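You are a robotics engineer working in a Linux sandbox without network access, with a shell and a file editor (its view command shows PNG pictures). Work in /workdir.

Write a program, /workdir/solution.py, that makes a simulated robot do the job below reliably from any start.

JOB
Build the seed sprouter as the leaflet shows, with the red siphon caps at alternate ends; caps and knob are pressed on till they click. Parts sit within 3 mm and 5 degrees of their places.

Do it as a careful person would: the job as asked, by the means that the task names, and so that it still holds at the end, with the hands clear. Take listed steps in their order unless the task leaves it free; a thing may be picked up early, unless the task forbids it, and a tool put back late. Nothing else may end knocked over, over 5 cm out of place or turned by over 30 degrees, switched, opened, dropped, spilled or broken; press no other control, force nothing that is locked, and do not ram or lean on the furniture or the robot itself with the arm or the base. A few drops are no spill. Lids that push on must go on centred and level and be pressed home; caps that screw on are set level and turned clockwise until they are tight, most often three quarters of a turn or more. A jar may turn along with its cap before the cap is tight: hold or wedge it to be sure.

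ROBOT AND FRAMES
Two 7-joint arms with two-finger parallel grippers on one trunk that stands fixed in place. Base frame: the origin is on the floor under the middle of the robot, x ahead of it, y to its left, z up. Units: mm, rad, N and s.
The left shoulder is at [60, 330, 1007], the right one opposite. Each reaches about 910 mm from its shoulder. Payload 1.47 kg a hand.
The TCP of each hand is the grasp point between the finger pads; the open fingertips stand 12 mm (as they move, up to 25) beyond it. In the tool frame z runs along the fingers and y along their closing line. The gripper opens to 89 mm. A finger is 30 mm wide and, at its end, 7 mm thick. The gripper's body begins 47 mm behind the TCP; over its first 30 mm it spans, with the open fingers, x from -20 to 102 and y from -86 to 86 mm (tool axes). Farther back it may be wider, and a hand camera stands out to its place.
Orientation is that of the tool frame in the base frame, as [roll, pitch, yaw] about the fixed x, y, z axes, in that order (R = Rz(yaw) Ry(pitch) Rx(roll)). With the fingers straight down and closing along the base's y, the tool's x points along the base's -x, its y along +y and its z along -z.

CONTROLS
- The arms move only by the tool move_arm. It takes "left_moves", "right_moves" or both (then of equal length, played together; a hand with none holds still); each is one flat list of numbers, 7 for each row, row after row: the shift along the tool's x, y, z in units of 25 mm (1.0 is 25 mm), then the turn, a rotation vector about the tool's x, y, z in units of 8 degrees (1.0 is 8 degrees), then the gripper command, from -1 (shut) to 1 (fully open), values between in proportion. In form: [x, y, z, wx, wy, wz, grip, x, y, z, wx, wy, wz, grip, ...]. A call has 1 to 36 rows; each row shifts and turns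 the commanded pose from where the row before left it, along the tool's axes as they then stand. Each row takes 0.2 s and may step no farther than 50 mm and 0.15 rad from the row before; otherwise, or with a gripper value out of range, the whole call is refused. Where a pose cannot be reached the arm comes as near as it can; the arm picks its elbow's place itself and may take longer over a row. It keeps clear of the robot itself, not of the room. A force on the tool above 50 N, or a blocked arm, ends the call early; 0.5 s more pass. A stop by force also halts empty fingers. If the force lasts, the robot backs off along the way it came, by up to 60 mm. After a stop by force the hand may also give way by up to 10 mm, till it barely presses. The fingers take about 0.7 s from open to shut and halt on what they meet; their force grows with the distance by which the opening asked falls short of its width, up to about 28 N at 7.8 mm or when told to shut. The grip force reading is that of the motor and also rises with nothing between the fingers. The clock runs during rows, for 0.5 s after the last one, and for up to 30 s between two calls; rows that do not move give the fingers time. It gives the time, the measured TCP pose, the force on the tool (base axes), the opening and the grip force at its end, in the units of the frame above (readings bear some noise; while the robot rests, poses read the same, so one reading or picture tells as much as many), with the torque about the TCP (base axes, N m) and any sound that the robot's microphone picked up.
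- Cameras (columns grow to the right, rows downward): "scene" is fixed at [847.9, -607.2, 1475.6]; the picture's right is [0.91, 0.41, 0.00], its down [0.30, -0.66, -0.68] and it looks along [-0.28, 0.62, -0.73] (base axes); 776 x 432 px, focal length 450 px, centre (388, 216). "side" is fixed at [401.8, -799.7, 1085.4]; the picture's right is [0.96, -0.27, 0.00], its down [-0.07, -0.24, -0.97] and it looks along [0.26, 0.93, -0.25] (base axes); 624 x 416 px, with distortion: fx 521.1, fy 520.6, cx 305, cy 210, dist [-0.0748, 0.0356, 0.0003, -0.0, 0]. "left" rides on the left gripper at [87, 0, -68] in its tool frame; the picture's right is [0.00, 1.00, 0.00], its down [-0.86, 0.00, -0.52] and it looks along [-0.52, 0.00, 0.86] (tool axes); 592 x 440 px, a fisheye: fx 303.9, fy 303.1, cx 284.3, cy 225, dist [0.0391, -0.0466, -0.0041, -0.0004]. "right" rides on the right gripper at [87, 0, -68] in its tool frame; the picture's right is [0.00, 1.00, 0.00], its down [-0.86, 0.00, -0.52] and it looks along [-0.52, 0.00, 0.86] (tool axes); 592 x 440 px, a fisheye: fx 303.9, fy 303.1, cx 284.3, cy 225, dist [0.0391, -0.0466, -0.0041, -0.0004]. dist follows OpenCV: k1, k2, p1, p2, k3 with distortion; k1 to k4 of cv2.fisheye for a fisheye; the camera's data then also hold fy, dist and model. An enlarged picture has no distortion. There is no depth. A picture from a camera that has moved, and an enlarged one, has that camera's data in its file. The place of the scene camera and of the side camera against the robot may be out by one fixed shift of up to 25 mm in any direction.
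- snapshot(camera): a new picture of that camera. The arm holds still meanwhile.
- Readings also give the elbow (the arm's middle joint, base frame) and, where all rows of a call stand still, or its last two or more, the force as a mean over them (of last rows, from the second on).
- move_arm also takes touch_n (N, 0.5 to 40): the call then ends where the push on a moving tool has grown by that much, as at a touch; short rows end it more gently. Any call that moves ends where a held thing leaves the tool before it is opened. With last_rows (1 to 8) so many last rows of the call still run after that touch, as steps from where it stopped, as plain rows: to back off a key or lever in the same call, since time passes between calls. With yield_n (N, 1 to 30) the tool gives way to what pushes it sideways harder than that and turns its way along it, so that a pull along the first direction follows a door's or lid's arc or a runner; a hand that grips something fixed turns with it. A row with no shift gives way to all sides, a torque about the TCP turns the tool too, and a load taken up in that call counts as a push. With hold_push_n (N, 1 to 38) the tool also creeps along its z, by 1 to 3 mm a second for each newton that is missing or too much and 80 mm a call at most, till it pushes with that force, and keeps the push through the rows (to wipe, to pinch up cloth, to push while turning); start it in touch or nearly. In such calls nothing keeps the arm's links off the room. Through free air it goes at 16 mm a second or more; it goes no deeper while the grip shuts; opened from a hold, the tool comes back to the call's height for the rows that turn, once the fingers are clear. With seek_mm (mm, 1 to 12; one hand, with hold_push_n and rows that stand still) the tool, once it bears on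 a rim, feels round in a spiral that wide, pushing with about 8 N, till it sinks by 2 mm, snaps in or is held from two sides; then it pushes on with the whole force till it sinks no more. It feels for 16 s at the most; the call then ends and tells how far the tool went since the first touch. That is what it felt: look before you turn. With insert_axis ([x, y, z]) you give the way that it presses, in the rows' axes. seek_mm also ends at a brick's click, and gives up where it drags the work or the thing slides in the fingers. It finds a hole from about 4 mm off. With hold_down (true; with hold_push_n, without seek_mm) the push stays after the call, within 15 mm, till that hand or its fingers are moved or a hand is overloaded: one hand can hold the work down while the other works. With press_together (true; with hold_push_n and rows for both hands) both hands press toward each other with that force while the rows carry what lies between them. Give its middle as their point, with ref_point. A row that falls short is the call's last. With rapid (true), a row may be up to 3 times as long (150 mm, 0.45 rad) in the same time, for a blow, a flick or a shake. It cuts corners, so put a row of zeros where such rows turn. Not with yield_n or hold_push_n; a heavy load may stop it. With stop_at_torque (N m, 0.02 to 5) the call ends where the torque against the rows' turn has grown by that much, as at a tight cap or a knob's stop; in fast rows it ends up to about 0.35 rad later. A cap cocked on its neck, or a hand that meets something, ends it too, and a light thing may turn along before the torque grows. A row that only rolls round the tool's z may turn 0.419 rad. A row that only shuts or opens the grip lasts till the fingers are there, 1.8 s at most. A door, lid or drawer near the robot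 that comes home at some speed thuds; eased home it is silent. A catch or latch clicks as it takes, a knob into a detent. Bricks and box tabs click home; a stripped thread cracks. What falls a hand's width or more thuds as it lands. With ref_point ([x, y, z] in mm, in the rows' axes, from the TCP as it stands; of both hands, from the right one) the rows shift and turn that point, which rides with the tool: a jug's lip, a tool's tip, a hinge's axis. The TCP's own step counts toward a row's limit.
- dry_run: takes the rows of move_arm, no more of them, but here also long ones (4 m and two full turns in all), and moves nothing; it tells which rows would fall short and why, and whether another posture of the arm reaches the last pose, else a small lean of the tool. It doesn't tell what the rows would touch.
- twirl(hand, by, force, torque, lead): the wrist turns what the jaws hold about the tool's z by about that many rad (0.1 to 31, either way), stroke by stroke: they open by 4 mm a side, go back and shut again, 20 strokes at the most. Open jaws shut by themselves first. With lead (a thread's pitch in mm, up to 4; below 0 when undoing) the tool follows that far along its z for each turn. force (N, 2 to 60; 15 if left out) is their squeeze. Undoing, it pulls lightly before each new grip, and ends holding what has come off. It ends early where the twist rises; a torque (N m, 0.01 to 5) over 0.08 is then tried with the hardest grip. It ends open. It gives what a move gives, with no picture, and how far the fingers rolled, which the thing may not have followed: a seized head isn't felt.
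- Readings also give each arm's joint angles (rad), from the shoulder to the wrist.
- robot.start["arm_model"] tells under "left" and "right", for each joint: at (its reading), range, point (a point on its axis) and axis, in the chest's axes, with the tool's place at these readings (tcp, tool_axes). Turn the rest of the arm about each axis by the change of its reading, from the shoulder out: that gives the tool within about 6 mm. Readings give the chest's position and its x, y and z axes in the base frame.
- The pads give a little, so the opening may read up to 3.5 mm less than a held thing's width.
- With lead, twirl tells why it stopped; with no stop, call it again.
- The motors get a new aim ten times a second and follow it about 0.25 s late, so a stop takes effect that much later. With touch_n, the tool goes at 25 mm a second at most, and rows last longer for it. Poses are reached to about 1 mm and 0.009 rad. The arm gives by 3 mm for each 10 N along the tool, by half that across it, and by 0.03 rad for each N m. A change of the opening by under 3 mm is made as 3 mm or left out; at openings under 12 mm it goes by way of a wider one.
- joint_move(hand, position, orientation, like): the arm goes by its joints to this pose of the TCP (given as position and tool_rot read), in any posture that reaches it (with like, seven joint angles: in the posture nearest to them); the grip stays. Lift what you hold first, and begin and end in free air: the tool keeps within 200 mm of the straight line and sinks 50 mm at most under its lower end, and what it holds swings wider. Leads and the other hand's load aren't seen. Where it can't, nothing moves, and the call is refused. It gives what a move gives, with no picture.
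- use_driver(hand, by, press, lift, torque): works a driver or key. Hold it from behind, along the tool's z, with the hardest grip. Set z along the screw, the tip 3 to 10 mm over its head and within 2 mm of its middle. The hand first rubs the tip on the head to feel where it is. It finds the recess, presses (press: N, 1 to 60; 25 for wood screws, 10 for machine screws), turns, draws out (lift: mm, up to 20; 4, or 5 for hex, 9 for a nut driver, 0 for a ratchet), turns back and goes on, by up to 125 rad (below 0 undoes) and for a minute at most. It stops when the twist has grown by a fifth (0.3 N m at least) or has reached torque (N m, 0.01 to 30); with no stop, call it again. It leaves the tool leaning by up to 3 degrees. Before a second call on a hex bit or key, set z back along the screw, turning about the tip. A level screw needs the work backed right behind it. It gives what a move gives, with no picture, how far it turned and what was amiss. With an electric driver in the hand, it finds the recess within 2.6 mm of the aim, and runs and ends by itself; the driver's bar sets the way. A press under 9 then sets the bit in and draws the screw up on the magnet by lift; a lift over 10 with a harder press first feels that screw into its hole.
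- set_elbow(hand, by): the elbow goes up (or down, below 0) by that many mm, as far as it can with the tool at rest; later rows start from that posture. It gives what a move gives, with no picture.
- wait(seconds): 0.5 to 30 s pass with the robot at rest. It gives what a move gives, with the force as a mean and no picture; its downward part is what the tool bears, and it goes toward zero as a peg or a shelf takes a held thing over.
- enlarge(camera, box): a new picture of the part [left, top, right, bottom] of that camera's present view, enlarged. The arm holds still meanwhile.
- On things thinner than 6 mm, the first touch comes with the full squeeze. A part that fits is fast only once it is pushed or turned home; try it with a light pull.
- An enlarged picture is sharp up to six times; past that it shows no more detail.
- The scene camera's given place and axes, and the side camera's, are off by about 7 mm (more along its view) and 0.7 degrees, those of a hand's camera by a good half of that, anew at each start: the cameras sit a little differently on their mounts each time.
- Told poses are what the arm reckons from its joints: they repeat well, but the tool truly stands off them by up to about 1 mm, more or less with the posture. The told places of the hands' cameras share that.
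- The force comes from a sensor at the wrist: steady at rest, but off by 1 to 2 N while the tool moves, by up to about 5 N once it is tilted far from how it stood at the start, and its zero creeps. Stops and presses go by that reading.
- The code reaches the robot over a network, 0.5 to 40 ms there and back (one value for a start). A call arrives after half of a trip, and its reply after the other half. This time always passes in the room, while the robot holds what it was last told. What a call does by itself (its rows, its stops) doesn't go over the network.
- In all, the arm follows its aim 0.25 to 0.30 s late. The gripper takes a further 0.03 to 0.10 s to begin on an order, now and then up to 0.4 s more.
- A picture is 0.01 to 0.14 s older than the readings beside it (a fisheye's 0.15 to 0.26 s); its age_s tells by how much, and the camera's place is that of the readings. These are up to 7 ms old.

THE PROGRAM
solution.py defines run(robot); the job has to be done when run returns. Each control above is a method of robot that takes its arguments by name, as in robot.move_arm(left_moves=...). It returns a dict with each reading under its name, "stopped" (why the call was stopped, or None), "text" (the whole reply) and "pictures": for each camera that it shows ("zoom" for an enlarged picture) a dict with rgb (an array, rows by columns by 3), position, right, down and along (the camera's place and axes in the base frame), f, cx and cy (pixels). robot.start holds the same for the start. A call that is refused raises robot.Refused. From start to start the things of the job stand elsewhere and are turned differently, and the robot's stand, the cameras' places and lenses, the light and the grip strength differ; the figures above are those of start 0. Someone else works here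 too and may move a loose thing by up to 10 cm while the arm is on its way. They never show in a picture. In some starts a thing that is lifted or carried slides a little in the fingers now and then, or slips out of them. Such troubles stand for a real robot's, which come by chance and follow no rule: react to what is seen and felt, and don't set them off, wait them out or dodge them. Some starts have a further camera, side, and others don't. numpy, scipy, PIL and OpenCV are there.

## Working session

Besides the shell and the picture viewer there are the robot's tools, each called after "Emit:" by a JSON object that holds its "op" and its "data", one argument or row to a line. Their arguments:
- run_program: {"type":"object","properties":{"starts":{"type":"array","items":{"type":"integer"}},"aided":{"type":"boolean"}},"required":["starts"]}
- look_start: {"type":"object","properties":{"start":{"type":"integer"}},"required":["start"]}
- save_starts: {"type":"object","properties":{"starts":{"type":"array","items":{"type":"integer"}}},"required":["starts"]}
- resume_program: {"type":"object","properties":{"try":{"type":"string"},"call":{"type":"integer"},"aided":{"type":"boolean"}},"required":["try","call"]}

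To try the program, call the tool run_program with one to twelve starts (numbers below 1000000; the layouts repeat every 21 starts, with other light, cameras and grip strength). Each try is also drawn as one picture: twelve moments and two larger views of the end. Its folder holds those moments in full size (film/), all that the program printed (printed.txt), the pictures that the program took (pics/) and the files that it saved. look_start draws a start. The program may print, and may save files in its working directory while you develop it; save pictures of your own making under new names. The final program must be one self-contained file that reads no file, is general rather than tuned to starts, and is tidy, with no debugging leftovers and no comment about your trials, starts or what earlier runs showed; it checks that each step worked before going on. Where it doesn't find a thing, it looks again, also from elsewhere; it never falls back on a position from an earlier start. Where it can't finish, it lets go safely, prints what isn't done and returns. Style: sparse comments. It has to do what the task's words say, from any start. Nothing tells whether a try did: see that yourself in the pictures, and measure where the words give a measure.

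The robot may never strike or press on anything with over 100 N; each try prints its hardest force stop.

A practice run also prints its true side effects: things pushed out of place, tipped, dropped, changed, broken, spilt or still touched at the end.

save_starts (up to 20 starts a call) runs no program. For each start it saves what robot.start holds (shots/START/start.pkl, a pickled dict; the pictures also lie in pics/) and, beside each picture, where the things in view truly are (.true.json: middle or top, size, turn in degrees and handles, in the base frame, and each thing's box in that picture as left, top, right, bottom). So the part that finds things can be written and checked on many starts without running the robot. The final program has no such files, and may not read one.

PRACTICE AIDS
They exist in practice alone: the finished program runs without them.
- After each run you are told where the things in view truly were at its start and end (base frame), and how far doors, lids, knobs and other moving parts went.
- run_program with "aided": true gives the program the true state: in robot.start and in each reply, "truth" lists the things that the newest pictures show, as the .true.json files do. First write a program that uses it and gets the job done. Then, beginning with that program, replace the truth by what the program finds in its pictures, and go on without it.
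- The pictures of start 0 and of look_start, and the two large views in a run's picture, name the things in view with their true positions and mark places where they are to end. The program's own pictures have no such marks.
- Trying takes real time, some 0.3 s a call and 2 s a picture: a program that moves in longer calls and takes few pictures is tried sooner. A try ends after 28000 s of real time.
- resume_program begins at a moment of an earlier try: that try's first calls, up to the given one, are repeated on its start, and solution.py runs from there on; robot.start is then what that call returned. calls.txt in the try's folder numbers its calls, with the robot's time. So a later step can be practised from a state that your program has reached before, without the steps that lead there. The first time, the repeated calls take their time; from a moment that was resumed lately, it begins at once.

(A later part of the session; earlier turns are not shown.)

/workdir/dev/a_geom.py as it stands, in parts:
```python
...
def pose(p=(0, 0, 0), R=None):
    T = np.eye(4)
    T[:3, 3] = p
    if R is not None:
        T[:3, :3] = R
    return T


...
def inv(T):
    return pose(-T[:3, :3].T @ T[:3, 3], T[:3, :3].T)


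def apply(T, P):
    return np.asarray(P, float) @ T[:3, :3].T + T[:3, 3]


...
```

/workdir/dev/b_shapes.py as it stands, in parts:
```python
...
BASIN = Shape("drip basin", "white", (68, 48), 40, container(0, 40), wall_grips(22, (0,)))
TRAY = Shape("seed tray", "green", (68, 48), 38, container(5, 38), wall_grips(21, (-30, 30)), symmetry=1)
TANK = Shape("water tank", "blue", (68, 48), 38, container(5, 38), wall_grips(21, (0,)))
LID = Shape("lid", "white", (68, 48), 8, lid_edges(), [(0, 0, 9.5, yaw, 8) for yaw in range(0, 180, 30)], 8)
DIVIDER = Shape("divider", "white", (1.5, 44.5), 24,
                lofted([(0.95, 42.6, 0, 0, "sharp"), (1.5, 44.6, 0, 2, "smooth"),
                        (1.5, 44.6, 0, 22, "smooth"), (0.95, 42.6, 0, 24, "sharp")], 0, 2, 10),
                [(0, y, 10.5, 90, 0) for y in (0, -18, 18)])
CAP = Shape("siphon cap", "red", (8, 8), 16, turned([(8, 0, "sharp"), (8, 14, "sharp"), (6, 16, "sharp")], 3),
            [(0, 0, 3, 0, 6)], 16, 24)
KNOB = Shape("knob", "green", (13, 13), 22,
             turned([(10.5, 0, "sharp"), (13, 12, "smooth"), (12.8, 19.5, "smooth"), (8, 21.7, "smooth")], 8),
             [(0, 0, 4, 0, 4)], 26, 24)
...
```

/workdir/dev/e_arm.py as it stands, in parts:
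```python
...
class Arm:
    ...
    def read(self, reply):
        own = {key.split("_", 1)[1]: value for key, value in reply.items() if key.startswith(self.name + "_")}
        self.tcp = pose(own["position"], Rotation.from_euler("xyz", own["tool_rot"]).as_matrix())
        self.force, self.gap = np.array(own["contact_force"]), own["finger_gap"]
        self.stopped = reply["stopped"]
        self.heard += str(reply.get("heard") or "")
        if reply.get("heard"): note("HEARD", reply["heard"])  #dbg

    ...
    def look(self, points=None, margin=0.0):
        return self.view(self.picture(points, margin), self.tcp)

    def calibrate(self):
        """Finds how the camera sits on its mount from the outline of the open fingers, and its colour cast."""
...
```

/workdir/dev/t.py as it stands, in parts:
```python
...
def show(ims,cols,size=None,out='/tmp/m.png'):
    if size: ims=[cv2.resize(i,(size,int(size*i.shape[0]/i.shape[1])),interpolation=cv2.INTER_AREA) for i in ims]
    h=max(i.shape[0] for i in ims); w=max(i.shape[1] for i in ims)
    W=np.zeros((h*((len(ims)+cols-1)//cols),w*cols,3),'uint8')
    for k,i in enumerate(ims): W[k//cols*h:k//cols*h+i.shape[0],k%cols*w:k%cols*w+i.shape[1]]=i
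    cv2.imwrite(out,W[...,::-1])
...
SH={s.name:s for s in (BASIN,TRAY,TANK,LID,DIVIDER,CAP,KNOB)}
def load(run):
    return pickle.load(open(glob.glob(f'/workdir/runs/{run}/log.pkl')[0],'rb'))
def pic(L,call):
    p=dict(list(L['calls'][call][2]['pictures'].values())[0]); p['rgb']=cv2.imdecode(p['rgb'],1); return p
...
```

View /tmp/m.png

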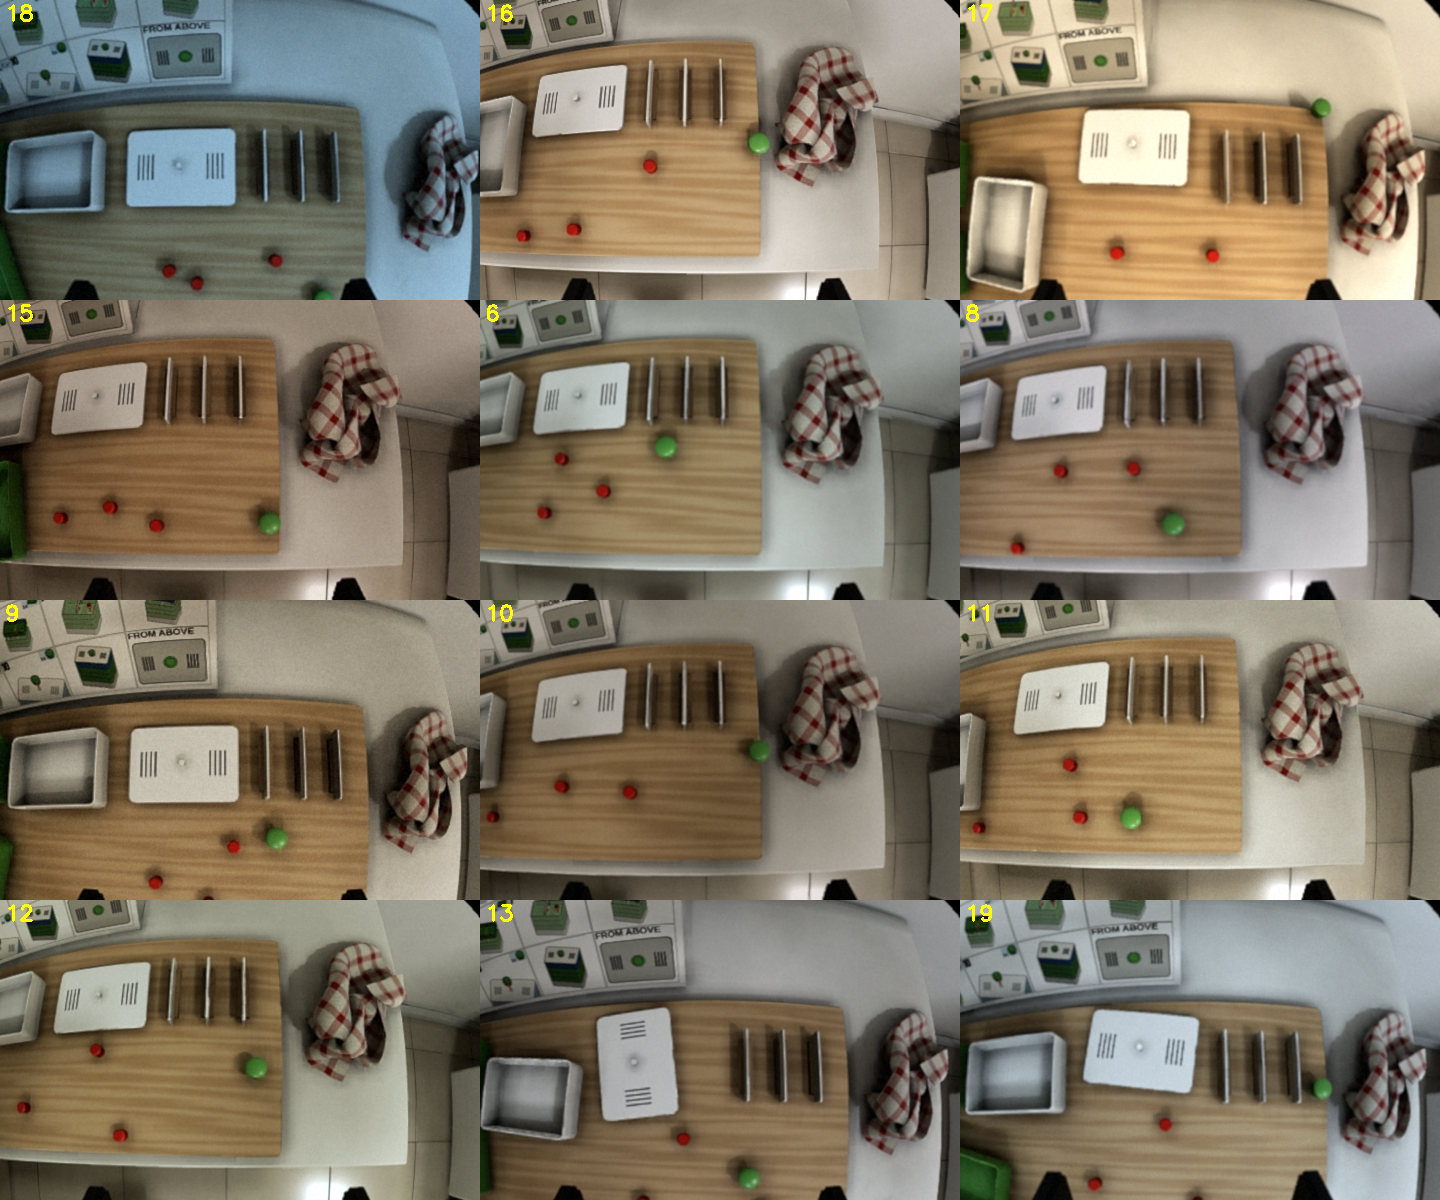

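```bash
cd /workdir/dev; cat > /tmp/a.py <<'E'
exec(open('/workdir/dev/t.py').read())
import re
L=load('009_start17')
for h in ('left','right'): print(h,L['start']['arm_model'][h]['range'])
for run,rg in (('009_start17',(255,284)),('009_start15',(262,306))):
    L=load(run); print(run)
    for n in L['notes']:
        w=n.split()
        if w[0].isdigit() and rg[0]<=int(w[0])<=rg[1]:
            if w[1]=='move':
                r=L['calls'][int(w[0])-1][2]; h=w[2]
                print(' '.join(w[0:12]),np.round(r[h+'_joint angles'],2),r[h+'_elbow'],[l[:110] for l in r['text'].split('\n') if not re.match('(left|right)_|t:|chest|.*joints allow',l)])
            elif w[1]!='STRAYED': print(n[:200])
E
python3 /tmp/a.py | cut -c1-300
```

```text
left [[-3.05433, 3.05433], [-2.02458, 2.05949], [-3.05433, 3.05433], [-0.05236, 3.15905], [-3.05433, 3.05433], [-1.65806, 3.10669], [-3.05433, 3.05433]]
right [[-3.05433, 3.05433], [-2.02458, 2.05949], [-3.05433, 3.05433], [-0.05236, 3.15905], [-3.05433, 3.05433], [-1.65806, 3.10669], [-3.05433, 3.05433]]
009_start17
255 stack seed tray 0.70 152 [579.3 104.0 856.7] [0.8 0.4 -0.0 0.0 0.0 0.3] <75>
256 move left [380.0 329.9 1057.1] [-0.9 0.8 -1.0 0.4 0.2 0.1] [ 0.25 -0.72 -0.18  2.43 -0.15  1.25  0.14] [-86.8, 377.0, 1261.9] []
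257 move right [707.3 -244.7 862.3] [-2.3 -1.3 1.0 0.1 0.1 0.4] [ 2.62 -0.84 -2.22  1.5  -0.78  1.02  0.57] [288.2, -413.0, 1179.0] []
258 refit divider 0.55 52 [731.9 -244.0 754.4] [-0.0 0.1 -1.6 0.5 0.4 -0.2] <76>
258 take divider right 8.00 [728.4 -244.0 792.0]
259 move right [728.4 -244.0 822.0] [-2.3 -1.6 0.6 0.2 -0.0 0.2] [ 2.71 -0.95 -2.3   1.38 -0.81  1.01  0.55] [311.0, -402.0, 1149.8] []
260 refit divider 0.66 61 [731.5 -244.0 755.6] [0.1 0.4 1.2 -0.2 -0.7 0.0] <77>
261 move right [730.1 -245.9 824.0] [-2.2 -1.1 0.9 0.2 -0.3 0.3] [ 2.71 -0.95 -2.3   1.38 -0.8   1.01  0.54] [311.0, -403.1, 1148.8] []
262 move right [730.1 -245.9 794.0] [-2.3 -1.2 0.3 0.2 -0.3 0.3] [ 2.72 -1.   -2.32  1.39 -0.84  0.97  0.56] [316.9, -404.8, 1137.0] []
263 move right [730.1 -245.9 794.0] [-2.3 -1.2 0.2 0.2 -0.3 0.3] [ 2.72 -1.   -2.32  1.39 -0.84  0.97  0.56] [316.9, -404.8, 1137.0] []
263 gripped 2.90 [0.4 -0.3 -0.4] [0.1 0.3 -0.4 -0.0 -0.3 0.1]
264 move right [730.1 -245.9 834.0] [-2.2 -1.8 0.4 0.2 -0.3 0.3] [ 2.7  -0.94 -2.27  1.37 -0.81  1.04  0.54] [309.0, -404.0, 1151.1] []
265 load divider 0.50 45.70 45 2.90 [-0.1 0.0 -0.2 0.3 -0.1 0.3] <78>
265 load divider 0.50 46.94 45 2.90 [0.0 0.0 -0.4 0.3 0.1 0.3] <79>
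266 move right [575.5 104.9 949.9] [26.1 58.8 -0.9 0.2 -0.1 0.3] [ 3.06 -1.16 -1.59  1.2  -1.3   1.64  1.12] [332.9, -298.9, 1122.9] ['right hand out of reach, approached as far as the arm can: row 12 (row 12: joint 1 at its end (1 is at the sho']
267 stack seed tray 0.61 117 [577.1 106.0 855.0] [-1.3 -1.8 -1.7 0.1 -0.0 0.3] <80>
268 load divider 0.46 42.18 45 2.90 [0.1 -0.0 -0.2 0.2 0.0 0.0] <81>
268 load divider 0.46 43.12 45 2.90 [0.2 -0.0 -0.4 0.2 0.2 0.0] <82>
269 move right [573.6 106.2 948.0] [28.4 62.2 -6.9 0.5 -0.1 0.7] [ 3.06 -1.15 -1.59  1.2  -1.3   1.64  1.12] [332.1, -299.9, 1124.9] ['right hand out of reach, approached as far as the arm can: row 1 (row 1: joint 1 at its end (1 is at the shoul']
270 move right [573.6 106.2 948.0] [28.5 61.3 -6.1 0.5 -0.1 0.7] [ 3.06 -1.16 -1.59  1.2  -1.3   1.64  1.12] [331.9, -299.0, 1124.1] ['right hand out of reach, approached as far as the arm can: row 1 (row 1: joint 1 at its end (1 is at the shoul']
271 move right [573.6 106.2 948.0] [27.4 60.3 -5.9 0.4 -0.1 1.2] [ 3.06 -1.16 -1.59  1.2  -1.3   1.64  1.13] [332.0, -298.2, 1124.0] ['right hand out of reach, approached as far as the arm can: row 1 (row 1: joint 1 at its end (1 is at the shoul']
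272 move right [573.6 106.2 948.0] [26.6 59.3 -6.1 0.4 -0.1 1.2] [ 3.07 -1.15 -1.59  1.2  -1.3   1.64  1.13] [332.0, -298.0, 1125.0] ['right hand out of reach, approached as far as the arm can: row 1 (row 1: joint 1 at its end (1 is at the shoul']
273 move right [600.2 47.5 944.2] [0.7 -0.0 0.2 0.0 0.0 0.0] [ 3.05 -1.17 -1.6   1.23 -1.31  1.62  1.14] [334.0, -301.0, 1120.1] []
274 move right [572.9 106.2 934.1] [24.2 53.9 -5.2 0.7 0.0 1.2] [ 3.06 -1.17 -1.6   1.23 -1.31  1.61  1.15] [334.0, -300.0, 1119.0] ['right hand out of reach, approached as far as the arm can: row 1 (row 1: joint 1 at its end (1 is at the shoul']
275 move right [573.6 106.2 934.0] [23.8 52.6 -5.1 0.8 0.0 1.2] [ 3.06 -1.17 -1.6   1.23 -1.31  1.61  1.16] [334.0, -299.0, 1119.1] ['right hand out of reach, approached as far as the arm can: row 1 (row 1: joint 1 at its end (1 is at the shoul']
276 move right [573.6 106.2 934.0] [23.6 52.6 -5.2 0.9 0.0 1.2] [ 3.06 -1.21 -1.56  1.23 -1.35  1.64  1.16] [337.0, -300.0, 1111.8] ['right hand out of reach, approached as far as the arm can: row 1 (row 1: joint 1 at its end (1 is at the shoul']
277 move right [597.2 54.1 901.8] [-0.0 -0.1 0.0 0.0 0.2 -0.0] [ 3.05 -1.22 -1.57  1.25 -1.36  1.62  1.17] [338.0, -303.0, 1109.0] ['stopped in row 10 (right hand): the force on the tool changed by as much as was asked; the commanded pose now ']
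277 touch divider [23.6 -52.0 32.4] [0.1 -0.6 0.2]
278 move right [597.2 54.1 931.4] [0.1 -0.2 -0.9 0.0 0.3 -0.0] [ 3.05 -1.22 -1.57  1.26 -1.36  1.62  1.18] [338.0, -303.0, 1109.0] []
279 move right [597.2 54.1 930.4] [0.2 -0.2 -1.8 0.0 0.4 -0.0] [ 3.05 -1.22 -1.57  1.26 -1.36  1.62  1.18] [338.0, -303.0, 1109.0] []
280 move right [597.1 54.0 929.4] [0.4 -0.4 -2.7 -0.0 0.5 0.1] [ 3.05 -1.22 -1.57  1.26 -1.36  1.62  1.18] [338.9, -304.1, 1109.1] []
281 move right [597.0 53.8 928.4] [0.7 -0.4 -3.5 0.2 0.6 -0.0] [ 3.04 -1.22 -1.57  1.27 -1.36  1.61  1.18] [339.0, -305.1, 1109.0] []
282 move right [597.2 54.1 932.0] [0.1 -0.2 -0.4 0.0 0.2 -0.0] [ 3.05 -1.22 -1.57  1.25 -1.36  1.62  1.17] [338.0, -303.0, 1108.9] []
282 RETRY
283 move right [597.2 54.1 948.0] [0.7 1.0 -0.2 0.0 0.2 -0.0] [ 3.06 -1.2  -1.56  1.22 -1.34  1.64  1.16] [336.0, -300.0, 1114.7] []
284 move right [573.6 106.2 948.0] [23.0 53.6 3.7 0.9 0.2 1.2] [ 3.06 -1.2  -1.56  1.23 -1.34  1.64  1.16] [336.0, -300.0, 1114.7] ['right hand out of reach, approached as far as the arm can: row 1 (row 1: joint 1 at its end (1 is at the shoul']
009_start15
262 move right [575.1 -27.9 900.1] [0.9 0.1 -0.0 -0.2 0.0 -0.0] [ 0.24  0.43  0.37  1.73 -0.3   0.92  0.74] [218.1, -272.0, 1253.0] []
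263 move right [575.1 -27.9 948.1] [0.2 0.4 0.3 -0.2 0.0 -0.0] [ 0.24  0.38  0.38  1.66 -0.26  1.03  0.71] [205.0, -274.9, 1260.9] []
264 move right [535.1 -27.7 968.1] [-0.0 0.5 0.3 -0.2 0.0 -0.0] [ 0.24  0.25  0.4   1.78 -0.22  1.04  0.73] [170.0, -282.1, 1279.1] []
265 stack seed tray 0.74 138 [578.8 -28.2 857.0] [-0.0 0.5 -0.3 0.0 0.1 -0.0] <89>
265 check divider 0.43 51 [-0.5 -1.9 -0.9 0.0 -0.2 -0.1] <90>
266 move right [379.9 -330.0 1056.9] [0.4 0.7 0.1 -0.0 -0.2 -0.0] [ 0.02 -0.7  -0.02  2.43 -0.01  1.24  0.01] [-86.9, -334.0, 1266.0] []
267 move left [559.1 310.6 832.4] [-0.2 -1.3 1.6 0.3 -0.1 0.2] [ 0.67  0.36 -0.66  2.09  0.3   0.79 -0.44] [191.0, 267.0, 1266.9] []
268 refit siphon cap 0.00 33 [558.9 310.7 756.4] [-0.0 -0.0 -0.0 -0.1 0.1 0.0] <91>
268 TROUBLE the siphon cap is not where it was seen
269 move left [559.1 310.6 832.4] [-0.1 -1.2 1.6 0.3 -0.1 0.2] [ 0.67  0.36 -0.66  2.09  0.3   0.79 -0.44] [191.0, 267.0, 1266.9] []
270 move left [559.1 310.6 872.4] [0.4 -0.9 1.2 0.3 -0.1 0.2] [ 0.7   0.28 -0.69  2.06  0.22  0.88 -0.39] [173.1, 279.0, 1278.0] []
271 move left [380.1 330.0 1056.9] [0.4 -0.4 1.9 0.3 0.0 -0.1] [ 0.58 -0.77 -0.41  2.42 -0.34  1.3   0.33] [-70.9, 441.0, 1249.9] []
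272 move right [522.6 -119.7 1018.2] [0.1 0.1 -0.1 -0.0 -0.0 -0.0] [-0.03 -0.23  0.5   2.3  -0.25  0.58  0.66] [38.0, -304.0, 1303.0] []
274 move right [623.0 -0.0 1018.2] [0.0 0.7 0.4 -0.1 -0.0 -0.0] [ 0.1   0.34  0.59  1.68 -0.7   0.83  1.01] [196.0, -286.9, 1267.8] []
276 move right [379.9 -330.0 1056.9] [0.2 1.2 -0.4 0.1 -0.1 0.2] [-0.13 -0.7   0.09  2.43  0.08  1.24 -0.07] [-87.0, -305.0, 1265.0] []
277 move left [524.8 141.0 1029.9] [-0.7 -0.3 1.6 0.1 0.1 -0.0] [ 0.65 -0.24 -0.19  2.3  -0.48  0.64  0.78] [50.1, 350.1, 1303.9] []
279 move left [525.2 301.0 1029.9] [-0.1 -0.6 2.0 0.1 0.1 -0.0] [ 0.58 -0.44 -0.48  2.44 -0.45  0.58  0.4 ] [5.0, 395.0, 1292.1] []
281 move left [635.6 420.7 1029.9] [0.2 -0.6 1.9 0.2 0.1 -0.1] [ 0.75  0.02 -0.92  2.06  0.2   0.54 -0.31] [116.1, 336.3, 1299.1] []
283 move left [526.0 561.0 1029.9] [-0.0 -0.4 1.7 0.1 0.1 -0.0] [ 0.57 -0.34 -1.04  2.24 -0.08  0.6  -0.46] [22.9, 407.9, 1292.0] []
285 move left [636.4 670.7 1029.9] [0.8 -0.2 1.6 0.1 -0.0 0.0] [ 1.74 -0.54 -2.14  1.6  -0.24  0.76 -0.45] [132.9, 495.0, 1244.0] []
286 find_stack 0.44 [577.6 -28.8 858.2]
286 survey [673.3 220.3 740.4] {drip basin: (), seed tray: (), water tank: ([593.0 643.0 752.0]), lid: ([732.0 51.0 760.0]), divider: (), siphon cap: ([577.0 262.0 758.0] [650.0 -231.0 762.0]), knob: 
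287 move left [576.6 262.1 833.9] [0.5 -0.0 2.2 -0.0 0.1 0.2] [ 2.44 -0.53 -2.23  1.99 -0.55  0.88  0.24] [221.0, 412.2, 1244.2] []
288 refit siphon cap 0.73 33 [577.5 262.3 756.6] [0.7 0.1 -1.4 -0.1 0.5 -0.0] <92>
288 take siphon cap left 0.00 [577.7 262.3 784.8]
289 move left [577.7 262.3 814.8] [0.6 -0.1 2.8 -0.0 0.0 0.2] [ 2.46 -0.58 -2.26  1.98 -0.59  0.86  0.26] [232.0, 415.9, 1233.9] []
290 refit siphon cap 0.72 33 [577.8 262.0 756.5] [0.3 -0.3 -0.1 0.0 -0.1 -0.0] <93>
291 move left [577.2 262.1 817.5] [-0.0 -0.3 2.2 -0.0 0.1 0.3] [ 2.46 -0.57 -2.25  1.99 -0.58  0.86  0.26] [230.1, 416.0, 1236.1] []
292 move left [577.2 262.1 792.5] [0.4 -0.7 2.3 -0.0 0.1 0.3] [ 2.48 -0.62 -2.29  1.99 -0.64  0.82  0.3 ] [241.0, 420.0, 1224.9] []
293 move left [577.2 262.1 778.5] [0.4 -0.9 -0.0 -0.0 0.0 0.3] [ 2.51 -0.63 -2.33  1.99 -0.64  0.8   0.3 ] [246.0, 417.9, 1222.9] ['stopped in row 9 (left hand): the force on the tool changed by as much as was asked; the commanded pose now li']
293 felt -1.19 755.30 [-0.4 -0.1 0.6]
293 refit siphon cap 0.69 33 [577.2 262.2 755.6] [-0.5 0.1 -0.9 -0.1 -0.1 -0.1] <94>
294 move left [576.6 261.5 783.5] [0.0 -1.0 0.7 -0.0 -0.0 0.4] [ 2.51 -0.62 -2.32  2.   -0.64  0.8   0.29] [244.0, 416.9, 1224.0] []
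295 move left [576.6 261.5 783.5] [0.1 -1.0 0.6 -0.0 -0.0 -0.1] [ 2.51 -0.62 -2.32  2.   -0.63  0.8   0.3 ] [244.0, 416.9, 1224.0] []
295 gripped 15.60 [0.1 -0.3 0.2] [-0.3 -0.1 0.6 0.0 -0.0 -0.4]
296 move left [576.6 261.5 813.5] [0.2 -0.5 0.3 -0.0 -0.0 -0.1] [ 2.46 -0.57 -2.26  1.99 -0.58  0.86  0.27] [230.2, 415.2, 1235.9] []
297 load siphon cap 0.46 26.97 32 15.60 [0.4 -0.1 -0.3 0.1 -0.3 0.0] <95>
297 load siphon cap 0.48 30.17 32 15.60 [0.9 -0.1 -0.9 0.1 -0.7 -0.0] <96>
298 move left [577.5 -32.0 936.0] [-0.6 -0.4 0.7 0.2 -0.1 -0.2] [ 3.06 -0.95 -1.92  1.27 -0.87  1.48 -0.54] [311.9, 302.0, 1163.8] []
299 stack seed tray 0.70 129 [577.6 -28.7 856.7] [-0.1 0.1 -0.5 -0.1 0.3 -0.1] <97>
300 load siphon cap 0.38 20.93 32 15.60 [0.1 -0.0 -0.1 -0.3 0.1 0.0] <98>
300 load siphon cap 0.38 21.09 32 15.60 [0.4 -0.0 -0.4 -0.3 0.0 0.0] <99>
301 move left [577.3 -71.8 935.4] [-28.0 -0.2 0.1 -0.2 0.2 0.2] [ 3.06 -1.21 -1.57  1.2  -1.23  1.7  -0.44] [336.9, 299.9, 1111.9] ['left hand out of reach, approached as far as the arm can: row 1 (row 1: joint 1 at its end (1 is at the should']
302 move left [577.3 -71.8 935.4] [-28.4 -0.3 -0.1 -0.2 0.1 0.1] [ 3.06 -1.18 -1.6   1.2  -1.2   1.68 -0.45] [335.1, 299.9, 1116.0] ['left hand out of reach, approached as far as the arm can: row 1 (row 1: joint 1 at its end (1 is at the should']
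303 move left [577.3 -71.8 935.4] [-27.4 -0.4 0.1 -0.2 0.2 0.1] [ 3.06 -1.18 -1.6   1.19 -1.2   1.68 -0.45] [335.2, 299.0, 1116.0] ['left hand out of reach, approached as far as the arm can: row 1 (row 1: joint 1 at its end (1 is at the should']
304 move left [577.3 -71.8 935.4] [-27.3 -0.3 0.0 -0.2 0.2 0.1] [ 3.06 -1.18 -1.6   1.19 -1.2   1.68 -0.45] [335.2, 299.0, 1116.0] ['left hand out of reach, approached as far as the arm can: row 1 (row 1: joint 1 at its end (1 is at the should']
305 move left [577.6 -44.5 905.3] [0.4 -0.3 0.1 0.0 0.0 0.0] [ 3.05 -1.21 -1.62  1.24 -1.21  1.64 -0.43] [339.0, 304.0, 1107.1] ['stopped in row 7 (left hand): the force on the tool changed by as much as was asked; the commanded pose now li']
305 RETRY
306 move left [577.6 -44.5 935.4] [0.3 0.4 0.2 0.0 0.0 0.0] [ 3.06 -1.18 -1.61  1.2  -1.19  1.67 -0.45] [335.0, 299.1, 1116.0] []
```

```bash
cd /workdir/dev; cat > /tmp/a.py <<'E'
exec(open('/workdir/dev/t.py').read())
for run in sorted(glob.glob('/workdir/runs/00[89]_*')):
    L=pickle.load(open(run+'/log.pkl','rb'))
    for h in ('left','right'):
        q=np.array([L['start'][h+'_joint angles']]+[c[2][h+'_joint angles'] for c in L['calls'] if c[0]=='move_arm' and h+'_moves' in c[1]])
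        p=np.array([L['start'][h+'_position']]+[c[2][h+'_position'] for c in L['calls'] if c[0]=='move_arm' and h+'_moves' in c[1]])
        home=[i for i in range(len(p)) if p[i,0]<400 and p[i,2]>1040 and i]
        print(run[-10:],h[0],'q1 start %.1f'%q[0,0],'home',' '.join('%.1f'%q[i,0] for i in home[:12]),'| max|q1| %.1f |q3| %.1f |q5| %.1f'%tuple(np.abs(q[3:,[0,2,4]]).max(0)),'q6 %.1f..%.1f q7 %.1f'%(q[:,5].min(),q[:,5].max(),np.abs(q[3:,6]).max()))
print([k for k in L['calls'][5][2]])
E
python3 /tmp/a.py
```

```text
008_start1 l q1 start 0.9 home 0.2 0.1 -0.1 0.2 -0.1 -0.2 -0.4 -0.6 -0.6 | max|q1| 0.7 |q3| 0.9 |q5| 0.5 q6 0.5..1.5 q7 1.6
008_start1 r q1 start 1.4 home 0.4 0.5 0.7 0.5 0.4 0.4 0.6 0.9 0.9 | max|q1| 1.1 |q3| 0.7 |q5| 0.6 q6 0.5..1.4 q7 1.2
008_start3 l q1 start 1.3 home 0.4 0.8 0.6 2.3 0.8 0.7 0.5 | max|q1| 2.3 |q3| 2.6 |q5| 1.0 q6 0.5..1.5 q7 2.0
008_start3 r q1 start 1.1 home 0.1 0.1 0.3 0.3 0.5 0.7 0.9 0.9 | max|q1| 1.3 |q3| 0.6 |q5| 0.6 q6 0.5..1.5 q7 0.8
008_start4 l q1 start 1.5 home 0.5 0.4 0.7 1.0 0.5 0.4 0.4 | max|q1| 1.4 |q3| 1.2 |q5| 1.1 q6 0.5..1.5 q7 1.8
008_start4 r q1 start 0.8 home -0.1 -0.1 -0.2 0.1 0.3 0.6 0.8 | max|q1| 1.1 |q3| 0.6 |q5| 0.6 q6 0.5..1.5 q7 1.2
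008_start5 l q1 start 0.7 home 0.1 0.3 0.5 0.3 0.6 0.6 | max|q1| 0.9 |q3| 0.8 |q5| 0.6 q6 0.5..1.5 q7 1.8
008_start5 r q1 start 1.1 home 0.1 0.2 0.3 0.3 0.6 0.5 | max|q1| 0.8 |q3| 0.4 |q5| 0.5 q6 0.5..1.5 q7 1.7
008_start6 l q1 start 1.4 home 0.5 1.0 | max|q1| 1.1 |q3| 1.0 |q5| 0.9 q6 0.5..1.6 q7 1.1
008_start6 r q1 start 0.7 home -0.1 -0.2 | max|q1| 0.4 |q3| 0.6 |q5| 0.7 q6 0.5..1.4 q7 1.0
008_start7 l q1 start 1.3 home 0.5 0.4 0.9 0.4 0.2 0.5 0.5 | max|q1| 1.1 |q3| 0.9 |q5| 0.8 q6 0.5..1.5 q7 1.8
008_start7 r q1 start 1.0 home 0.2 0.1 0.0 -0.3 -0.1 0.1 -0.1 | max|q1| 0.6 |q3| 0.5 |q5| 0.6 q6 0.6..1.3 q7 1.7
09_start10 l q1 start 0.7 home 0.1 -0.0 0.2 0.0 -0.3 -0.6 -0.8 -1.0 | max|q1| 1.5 |q3| 1.6 |q5| 0.8 q6 0.5..1.6 q7 2.5
09_start10 r q1 start 1.4 home 0.4 0.5 0.1 0.1 -0.2 -0.3 -0.1 0.0 0.0 | max|q1| 0.9 |q3| 1.1 |q5| 0.5 q6 0.5..1.5 q7 1.4
09_start11 l q1 start -1.4 home -0.4 -0.2 -0.7 -0.5 -0.3 -0.3 | max|q1| 0.9 |q3| 0.9 |q5| 0.7 q6 0.5..1.5 q7 1.7
09_start11 r q1 start 0.8 home -0.0 -0.1 -0.4 -0.8 -0.7 -0.7 | max|q1| 2.2 |q3| 2.4 |q5| 0.9 q6 0.5..1.6 q7 1.1
09_start12 l q1 start 0.7 home 0.0 -0.1 -0.1 0.0 -0.2 0.1 0.1 | max|q1| 0.5 |q3| 0.5 |q5| 0.4 q6 0.5..1.5 q7 2.0
09_start12 r q1 start 1.7 home 0.6 0.6 0.4 0.2 0.0 -0.1 0.0 | max|q1| 0.8 |q3| 0.5 |q5| 0.5 q6 0.6..1.7 q7 1.1
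09_start13 l q1 start -1.0 home -0.1 0.0 0.3 0.0 -0.4 | max|q1| 0.7 |q3| 0.7 |q5| 0.5 q6 0.5..1.5 q7 1.7
09_start13 r q1 start 1.5 home 0.4 0.4 0.1 0.3 0.1 0.1 | max|q1| 0.9 |q3| 0.3 |q5| 0.4 q6 0.6..1.5 q7 0.9
09_start15 l q1 start 0.9 home 0.1 0.0 0.3 0.6 0.6 1.5 | max|q1| 3.1 |q3| 2.3 |q5| 1.4 q6 0.5..1.8 q7 2.0
09_start15 r q1 start 0.8 home -0.0 -0.1 -0.4 -0.2 0.0 -0.1 -0.3 | max|q1| 0.4 |q3| 0.8 |q5| 0.8 q6 0.5..1.4 q7 1.1
09_start16 l q1 start 1.4 home 0.5 0.4 0.5 0.8 0.5 0.8 0.6 0.5 0.5 | max|q1| 1.7 |q3| 2.1 |q5| 0.9 q6 0.5..1.6 q7 1.8
09_start16 r q1 start 0.6 home -0.1 -0.2 0.1 -0.3 -0.1 0.0 -0.1 -0.3 -0.5 -0.5 | max|q1| 0.6 |q3| 1.0 |q5| 0.9 q6 0.5..1.3 q7 1.1
09_start17 l q1 start 1.2 home 0.4 0.4 0.5 0.5 0.3 0.2 0.1 0.0 0.0 | max|q1| 1.0 |q3| 0.9 |q5| 0.7 q6 0.5..1.6 q7 1.9
09_start17 r q1 start 1.1 home 0.2 0.3 0.5 0.7 1.0 1.6 1.6 1.6 | max|q1| 3.1 |q3| 2.3 |q5| 1.6 q6 0.6..2.0 q7 1.5
09_start18 l q1 start 1.3 home 0.4 0.4 0.4 0.4 0.5 0.5 | max|q1| 0.6 |q3| 1.1 |q5| 0.8 q6 0.5..1.5 q7 1.5
09_start18 r q1 start 1.6 home 0.5 0.5 0.5 0.5 0.4 0.3 0.3 | max|q1| 0.8 |q3| 0.4 |q5| 0.4 q6 0.6..1.6 q7 0.8
09_start19 l q1 start 1.3 home 0.5 0.5 0.8 0.4 0.3 0.2 0.2 | max|q1| 1.1 |q3| 1.0 |q5| 0.8 q6 0.5..1.4 q7 1.8
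09_start19 r q1 start 1.4 home 0.4 0.4 0.3 0.4 0.6 0.8 1.0 | max|q1| 1.3 |q3| 0.8 |q5| 0.7 q6 0.6..1.4 q7 0.8
009_start6 l q1 start 1.4 home 0.5 0.8 0.9 1.1 1.2 0.4 | max|q1| 3.1 |q3| 2.3 |q5| 1.2 q6 0.5..1.7 q7 1.8
009_start6 r q1 start 0.7 home -0.1 -0.2 0.0 -0.1 0.1 0.4 0.4 | max|q1| 0.7 |q3| 0.6 |q5| 0.7 q6 0.5..1.4 q7 1.1
009_start8 l q1 start 0.7 home 0.1 0.4 0.3 -0.2 0.1 0.1 | max|q1| 0.7 |q3| 0.7 |q5| 0.5 q6 0.5..1.5 q7 2.1
009_start8 r q1 start 1.0 home 0.1 0.2 0.4 0.2 0.0 0.2 | max|q1| 0.9 |q3| 0.4 |q5| 0.5 q6 0.5..1.5 q7 1.6
009_start9 l q1 start 1.3 home 0.4 0.5 0.3 0.3 0.2 0.2 | max|q1| 1.0 |q3| 0.9 |q5| 0.6 q6 0.5..1.5 q7 1.6
009_start9 r q1 start 1.2 home 0.3 0.4 0.6 0.5 0.6 0.8 0.8 | max|q1| 1.1 |q3| 0.5 |q5| 0.6 q6 0.6..1.5 q7 1.1
['stopped', 'text', 't', 'left_position', 'left_tool_rot', 'left_contact_force', 'left_mean force', 'left_moment', 'left_finger_gap', 'left_grasp_force', 'left_joint angles', 'left_elbow', 'right_position', 'right_tool_rot', 'right_contact_force', 'right_mean force', 'right_moment', 'right_finger_gap', 'right_grasp_force', 'right_joint angles', 'right_elbow', "left joints allow a turn about the tool's z of", 'chest position', 'chest axes', 'truth', 'pictures']
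```

```bash
cd /workdir/dev; cat > slides.py <<'E'
exec(open('/workdir/dev/t.py').read())
NM={'drip basin':BASIN,'seed tray':TRAY,'water tank':TANK,'sprouter lid':LID,'divider':DIVIDER,'siphon cap':CAP,'lid knob':KNOB}
for run in sorted(sum([glob.glob('/workdir/runs/'+a) for a in sys.argv[1:]],[])):
    L=pickle.load(open(run+'/log.pkl','rb'))
    out=[]
    for n in L['notes']:
        w=n.split()
        if len(w)>2 and w[1]=='take': name=' '.join(w[2:-5]); h=w[-5]
        if len(w)>2 and w[1]=='gripped':
            k=int(w[0])-1; ref=None; last=None
            while k<len(L['calls']):
                r=L['calls'][k][2]
                if h+'_position' in r:
                    T=pose(r[h+'_position'],Rotation.from_euler('xyz',r[h+'_tool_rot']).as_matrix())
                    gap=r[h+'_finger_gap']
                    if ref is not None and gap>ref[2]+4: break
                    c=[t for t in r.get('truth',[]) if NM.get(t['name']) is SH[name]]
                    if c:
                        t=min(c,key=lambda t:np.linalg.norm(np.array(t['centre'])-T[:3,3]) if ref is None else np.linalg.norm(apply(inv(T),t['centre'])-ref[0]))
                        p=apply(inv(T),t['centre'])
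                        if ref is None: 
                            if np.linalg.norm(p)<90: ref=(p,t['tilt'],gap); last=p
                        elif np.linalg.norm(p-last)>2.6 and np.linalg.norm(p-last)<35:
                            out.append('%d %s d=%s tilt %d F%.0f'%(k+1,name,(p-last).round(),t['tilt'],np.linalg.norm(r[h+'_contact_force']))); last=p
                    if ref is not None and gap<ref[2]-1.5: out.append('%d %s LOST z=%.0f %s'%(k+1,name,T[2,3],r.get('heard'))); break
                k+=1
    print(run[-11:],'; '.join(out)[:600])
E
python3 slides.py '00[789]_*'; sed -n '/^32[4-9] /p;/^33[0-1] /p;/^348 /p' ../runs/009_start16/notes.txt | cut -c1-250
```

```text
/007_start1 
/007_start2 
/008_start1 33 drip basin d=[-0. -0.  7.] tilt 0 F1; 294 lid LOST z=1030 thud
/008_start3 225 seed tray d=[-2.  2. -2.] tilt 1 F1; 285 siphon cap d=[ 1.  2. -1.] tilt 0 F14
/008_start4 216 seed tray d=[-2.  2.  1.] tilt 0 F0
/008_start5 
/008_start6 
/008_start7 
009_start10 
009_start11 216 seed tray d=[-3. -0.  0.] tilt 1 F1
009_start12 
009_start13 
009_start15 162 seed tray d=[-2.  1. -0.] tilt 1 F1; 343 siphon cap d=[-2.  0. -3.] tilt 0 F1; 479 siphon cap d=[-1.  1. -3.] tilt 0 F18
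009_start16 129 siphon cap d=[-1. -0. -3.] tilt 0 F1; 330 lid LOST z=999 thud
009_start17 154 seed tray d=[ 1. -0.  3.] tilt 3 F1; 157 seed tray d=[0. 0. 3.] tilt 4 F1; 171 seed tray d=[-1.  0. -3.] tilt 1 F5; 242 seed tray d=[-0.  0.  4.] tilt 4 F1; 694 divider LOST z=955 thud
009_start18 
009_start19 69 seed tray d=[-1. -0.  8.] tilt 1 F1; 288 water tank d=[-1. -0.  5.] tilt 1 F1
/009_start6 247 seed tray d=[-0.  1.  4.] tilt 1 F0
/009_start8 
/009_start9 70 divider d=[-0. -0.  3.] tilt 0 F0
324 move left [736.1 45.6 800.1] [1.5 -0.9 0.7 0.1 0.2 -0.2] [0.3 1.1 0.5] 23.20  {touch_n: 6}
325 move left [736.1 45.6 787.6] [1.5 -0.6 0.4 -0.1 0.2 -0.2] [0.0 0.9 1.8] 23.20 stopped in row 8 (left hand): the force on the tool changed by as much {touch_n: 3}
325 felt 0.38 757.14 [0.0 0.9 1.8]
326 move left [734.7 45.4 795.0] [1.3 -0.7 0.9 -0.2 -0.1 -0.3] [0.3 1.1 0.7] 23.20  {}
327 move left [734.7 45.4 795.0] [1.3 -0.8 1.0 -0.2 -0.1 -0.3] [0.5 0.9 0.3] 8.00  {}
327 gripped 8.00 [0.5 0.9 0.3] [-0.2 -0.2 0.6 -0.1 -0.2 -0.1]
328 move left [734.7 45.4 835.0] [1.0 -1.0 -0.0 -0.2 -0.1 -0.3] [0.1 0.8 0.0] 8.00  {}
329 load lid 0.72 135.43 90 8.00 [0.4 -0.1 -0.2 -0.1 -0.3 0.2] <111>
329 load lid 0.71 136.63 90 8.00 [0.5 -0.1 -0.3 -0.1 -0.8 0.2] <112>
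330 HEARD thud
330 move left [501.8 93.2 990.4] [-0.5 -0.7 0.6 0.1 0.1 -0.1] [0.4 0.9 0.5] 0.00 stopped in row 10 (left hand): the held thing left the tool; the comma {}
330 TROUBLE the left hand was stopped on its way
331 move left [605.3 72.0 1000.0] [-0.6 -0.8 0.1 0.1 0.1 -0.2] [0.5 1.0 0.1] 8.00  {}
348 find_stack 0.49 [580.6 -26.8 889.9]
348 survey [674.7 214.4 736.8] {drip basin: (), seed tray: (), water tank: (), lid: (), divider: (), siphon cap: (), knob: ([663.0 -192.0 755.0])}
348 TROUBLE no lid is in sight
```

```bash
cd /workdir/dev; cat >> t.py <<'E'
NM={'drip basin':BASIN,'seed tray':TRAY,'water tank':TANK,'sprouter lid':LID,'divider':DIVIDER,'siphon cap':CAP,'lid knob':KNOB}
class Fake:
    def __init__(s,L): s.L,s.start,s.k=L,L['start'],0
    def _p(s,key):
        s.k+=1; return {'pictures':{key:pic(s.L,s.k-1)}}
    def snapshot(s,camera): return s._p(camera)
    def enlarge(s,camera,box): return s._p('zoom')
def surveys(L):
    "arms, [(call, views, truth)]"
    r=Fake(L); arms={h:Arm(r,h) for h in('left','right')}; C=L['calls']
    def at(k,h):
        j=max(i for i in range(k) if C[i][0] in('move_arm','joint_move') and 'stopped' in C[i][2]); arms[h].read(C[j][2]); r.k=k
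    for n in L['notes']:
        w=n.split()
        if len(w)>2 and w[1]=='fingers': at(int(w[0])-1,w[2]); arms[w[2]].calibrated=arms[w[2]].calibrate()
    out=[]; prev=0
    for n in L['notes']:
        w=n.split()
        if len(w)>2 and w[1]=='survey':
            V=[]; truth={}; eyes=[]
            for k in range(int(w[0])-1,prev-1,-1):
                if C[k][0]=='snapshot':
                    h=C[k][1]['camera']; at(k,h)
                    if arms[h].tcp[2,3]<985 or arms[h].gap<80: break
                    if any(np.linalg.norm(arms[h].tcp[:3,3]-e)<5 for e in eyes): continue
                    eyes.append(arms[h].tcp[:3,3]); V.append(arms[h].look())
                    for t in C[k][2].get('truth',[]): truth[t['name'],tuple(t['centre'])]=t
            out.append((int(w[0]),V[::-1],list(truth.values()))); prev=int(w[0])
    return arms,out
E
cat > /tmp/a.py <<'E'
exec(open('/workdir/dev/t.py').read())
from PIL import Image
ims=[]
for n in range(20):
    for h in('left','right'):
        f=glob.glob(f'/workdir/shots/{n}/pics/*{h}.png')[0]
        im=np.array(Image.open(f).convert('RGB')); ims.append(cv2.resize(im,(148,110),interpolation=cv2.INTER_AREA))
show(ims,10)
E
python3 /tmp/a.py
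```

```text
(no output)
```

View /tmp/m.png

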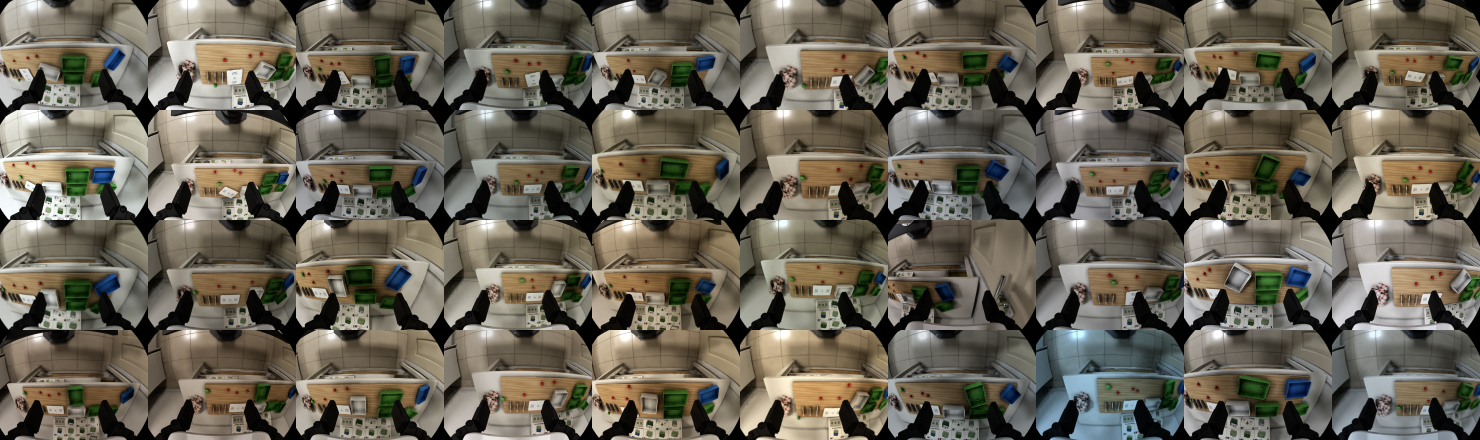

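Emit:
{"op": "save_starts", "data": {
  "starts": [100,101,102,103,105,106,107,108,109,110,111,112,113,114,115,116,117,118,119,120]
}}

```text
shots/100: start.pkl, pics/000_scene.true.json, pics/000_right.true.json, pics/000_left.true.json, pics/000_side.true.json
shots/101: start.pkl, pics/000_scene.true.json, pics/000_right.true.json, pics/000_left.true.json, pics/000_side.true.json
shots/102: start.pkl, pics/000_scene.true.json, pics/000_right.true.json, pics/000_left.true.json, pics/000_side.true.json
shots/103: start.pkl, pics/000_scene.true.json, pics/000_right.true.json, pics/000_left.true.json, pics/000_side.true.json
shots/105: start.pkl, pics/000_scene.true.json, pics/000_right.true.json, pics/000_left.true.json, pics/000_side.true.json
shots/106: start.pkl, pics/000_scene.true.json, pics/000_right.true.json, pics/000_left.true.json, pics/000_side.true.json
shots/107: start.pkl, pics/000_scene.true.json, pics/000_right.true.json, pics/000_left.true.json, pics/000_side.true.json
shots/108: start.pkl, pics/000_scene.true.json, pics/000_right.true.json, pics/000_left.true.json, pics/000_side.true.json
shots/109: start.pkl, pics/000_scene.true.json, pics/000_right.true.json, pics/000_left.true.json, pics/000_side.true.json
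shots/110: start.pkl, pics/000_scene.true.json, pics/000_right.true.json, pics/000_left.true.json, pics/000_side.true.json
shots/111: start.pkl, pics/000_scene.true.json, pics/000_right.true.json, pics/000_left.true.json, pics/000_side.true.json
shots/112: start.pkl, pics/000_scene.true.json, pics/000_right.true.json, pics/000_left.true.json, pics/000_side.true.json
shots/113: start.pkl, pics/000_scene.true.json, pics/000_right.true.json, pics/000_left.true.json, pics/000_side.true.json
shots/114: start.pkl, pics/000_scene.true.json, pics/000_right.true.json, pics/000_left.true.json, pics/000_side.true.json
shots/115: start.pkl, pics/000_scene.true.json, pics/000_right.true.json, pics/000_left.true.json, pics/000_side.true.json
shots/116: start.pkl, pics/000_scene.true.json, pics/000_right.true.json, pics/000_left.true.json, pics/000_side.true.json
shots/117: start.pkl, pics/000_scene.true.json, pics/000_right.true.json, pics/000_left.true.json, pics/000_side.true.json
shots/118: start.pkl, pics/000_scene.true.json, pics/000_right.true.json, pics/000_left.true.json, pics/000_side.true.json
shots/119: start.pkl, pics/000_scene.true.json, pics/000_right.true.json, pics/000_left.true.json, pics/000_side.true.json
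shots/120: start.pkl, pics/000_scene.true.json, pics/000_right.true.json, pics/000_left.true.json, pics/000_side.true.json
```

Emit:
{"op": "save_starts", "data": {
  "starts": [121,122,123,124,126,127,128,129,130,131,132,133,134,135,136,137,138,139,140,141]
}}

```text
shots/121: start.pkl, pics/000_scene.true.json, pics/000_right.true.json, pics/000_left.true.json, pics/000_side.true.json
shots/122: start.pkl, pics/000_scene.true.json, pics/000_right.true.json, pics/000_left.true.json, pics/000_side.true.json
shots/123: start.pkl, pics/000_scene.true.json, pics/000_right.true.json, pics/000_left.true.json, pics/000_side.true.json
shots/124: start.pkl, pics/000_scene.true.json, pics/000_right.true.json, pics/000_left.true.json, pics/000_side.true.json
shots/126: start.pkl, pics/000_scene.true.json, pics/000_right.true.json, pics/000_left.true.json, pics/000_side.true.json
shots/127: start.pkl, pics/000_scene.true.json, pics/000_right.true.json, pics/000_left.true.json, pics/000_side.true.json
shots/128: start.pkl, pics/000_scene.true.json, pics/000_right.true.json, pics/000_left.true.json, pics/000_side.true.json
shots/129: start.pkl, pics/000_scene.true.json, pics/000_right.true.json, pics/000_left.true.json, pics/000_side.true.json
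shots/130: start.pkl, pics/000_scene.true.json, pics/000_right.true.json, pics/000_left.true.json, pics/000_side.true.json
shots/131: start.pkl, pics/000_scene.true.json, pics/000_right.true.json, pics/000_left.true.json, pics/000_side.true.json
shots/132: start.pkl, pics/000_scene.true.json, pics/000_right.true.json, pics/000_left.true.json, pics/000_side.true.json
shots/133: start.pkl, pics/000_scene.true.json, pics/000_right.true.json, pics/000_left.true.json, pics/000_side.true.json
shots/134: start.pkl, pics/000_scene.true.json, pics/000_right.true.json, pics/000_left.true.json, pics/000_side.true.json
shots/135: start.pkl, pics/000_scene.true.json, pics/000_right.true.json, pics/000_left.true.json, pics/000_side.true.json
shots/136: start.pkl, pics/000_scene.true.json, pics/000_right.true.json, pics/000_left.true.json, pics/000_side.true.json
shots/137: start.pkl, pics/000_scene.true.json, pics/000_right.true.json, pics/000_left.true.json, pics/000_side.true.json
shots/138: start.pkl, pics/000_scene.true.json, pics/000_right.true.json, pics/000_left.true.json, pics/000_side.true.json
shots/139: start.pkl, pics/000_scene.true.json, pics/000_right.true.json, pics/000_left.true.json, pics/000_side.true.json
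shots/140: start.pkl, pics/000_scene.true.json, pics/000_right.true.json, pics/000_left.true.json, pics/000_side.true.json
shots/141: start.pkl, pics/000_scene.true.json, pics/000_right.true.json, pics/000_left.true.json, pics/000_side.true.json
```

Emit:
{"op": "save_starts", "data": {
  "starts": [142,143,144,145,147,148,149,150,151,152,153,154,155,156,157,158,159,160,161,162]
}}

```text
shots/142: start.pkl, pics/000_scene.true.json, pics/000_right.true.json, pics/000_left.true.json, pics/000_side.true.json
shots/143: start.pkl, pics/000_scene.true.json, pics/000_right.true.json, pics/000_left.true.json, pics/000_side.true.json
shots/144: start.pkl, pics/000_scene.true.json, pics/000_right.true.json, pics/000_left.true.json, pics/000_side.true.json
shots/145: start.pkl, pics/000_scene.true.json, pics/000_right.true.json, pics/000_left.true.json, pics/000_side.true.json
shots/147: start.pkl, pics/000_scene.true.json, pics/000_right.true.json, pics/000_left.true.json, pics/000_side.true.json
shots/148: start.pkl, pics/000_scene.true.json, pics/000_right.true.json, pics/000_left.true.json, pics/000_side.true.json
shots/149: start.pkl, pics/000_scene.true.json, pics/000_right.true.json, pics/000_left.true.json, pics/000_side.true.json
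shots/150: start.pkl, pics/000_scene.true.json, pics/000_right.true.json, pics/000_left.true.json, pics/000_side.true.json
shots/151: start.pkl, pics/000_scene.true.json, pics/000_right.true.json, pics/000_left.true.json, pics/000_side.true.json
shots/152: start.pkl, pics/000_scene.true.json, pics/000_right.true.json, pics/000_left.true.json, pics/000_side.true.json
shots/153: start.pkl, pics/000_scene.true.json, pics/000_right.true.json, pics/000_left.true.json, pics/000_side.true.json
shots/154: start.pkl, pics/000_scene.true.json, pics/000_right.true.json, pics/000_left.true.json, pics/000_side.true.json
shots/155: start.pkl, pics/000_scene.true.json, pics/000_right.true.json, pics/000_left.true.json, pics/000_side.true.json
shots/156: start.pkl, pics/000_scene.true.json, pics/000_right.true.json, pics/000_left.true.json, pics/000_side.true.json
shots/157: start.pkl, pics/000_scene.true.json, pics/000_right.true.json, pics/000_left.true.json, pics/000_side.true.json
shots/158: start.pkl, pics/000_scene.true.json, pics/000_right.true.json, pics/000_left.true.json, pics/000_side.true.json
shots/159: start.pkl, pics/000_scene.true.json, pics/000_right.true.json, pics/000_left.true.json, pics/000_side.true.json
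shots/160: start.pkl, pics/000_scene.true.json, pics/000_right.true.json, pics/000_left.true.json, pics/000_side.true.json
shots/161: start.pkl, pics/000_scene.true.json, pics/000_right.true.json, pics/000_left.true.json, pics/000_side.true.json
shots/162: start.pkl, pics/000_scene.true.json, pics/000_right.true.json, pics/000_left.true.json, pics/000_side.true.json
```

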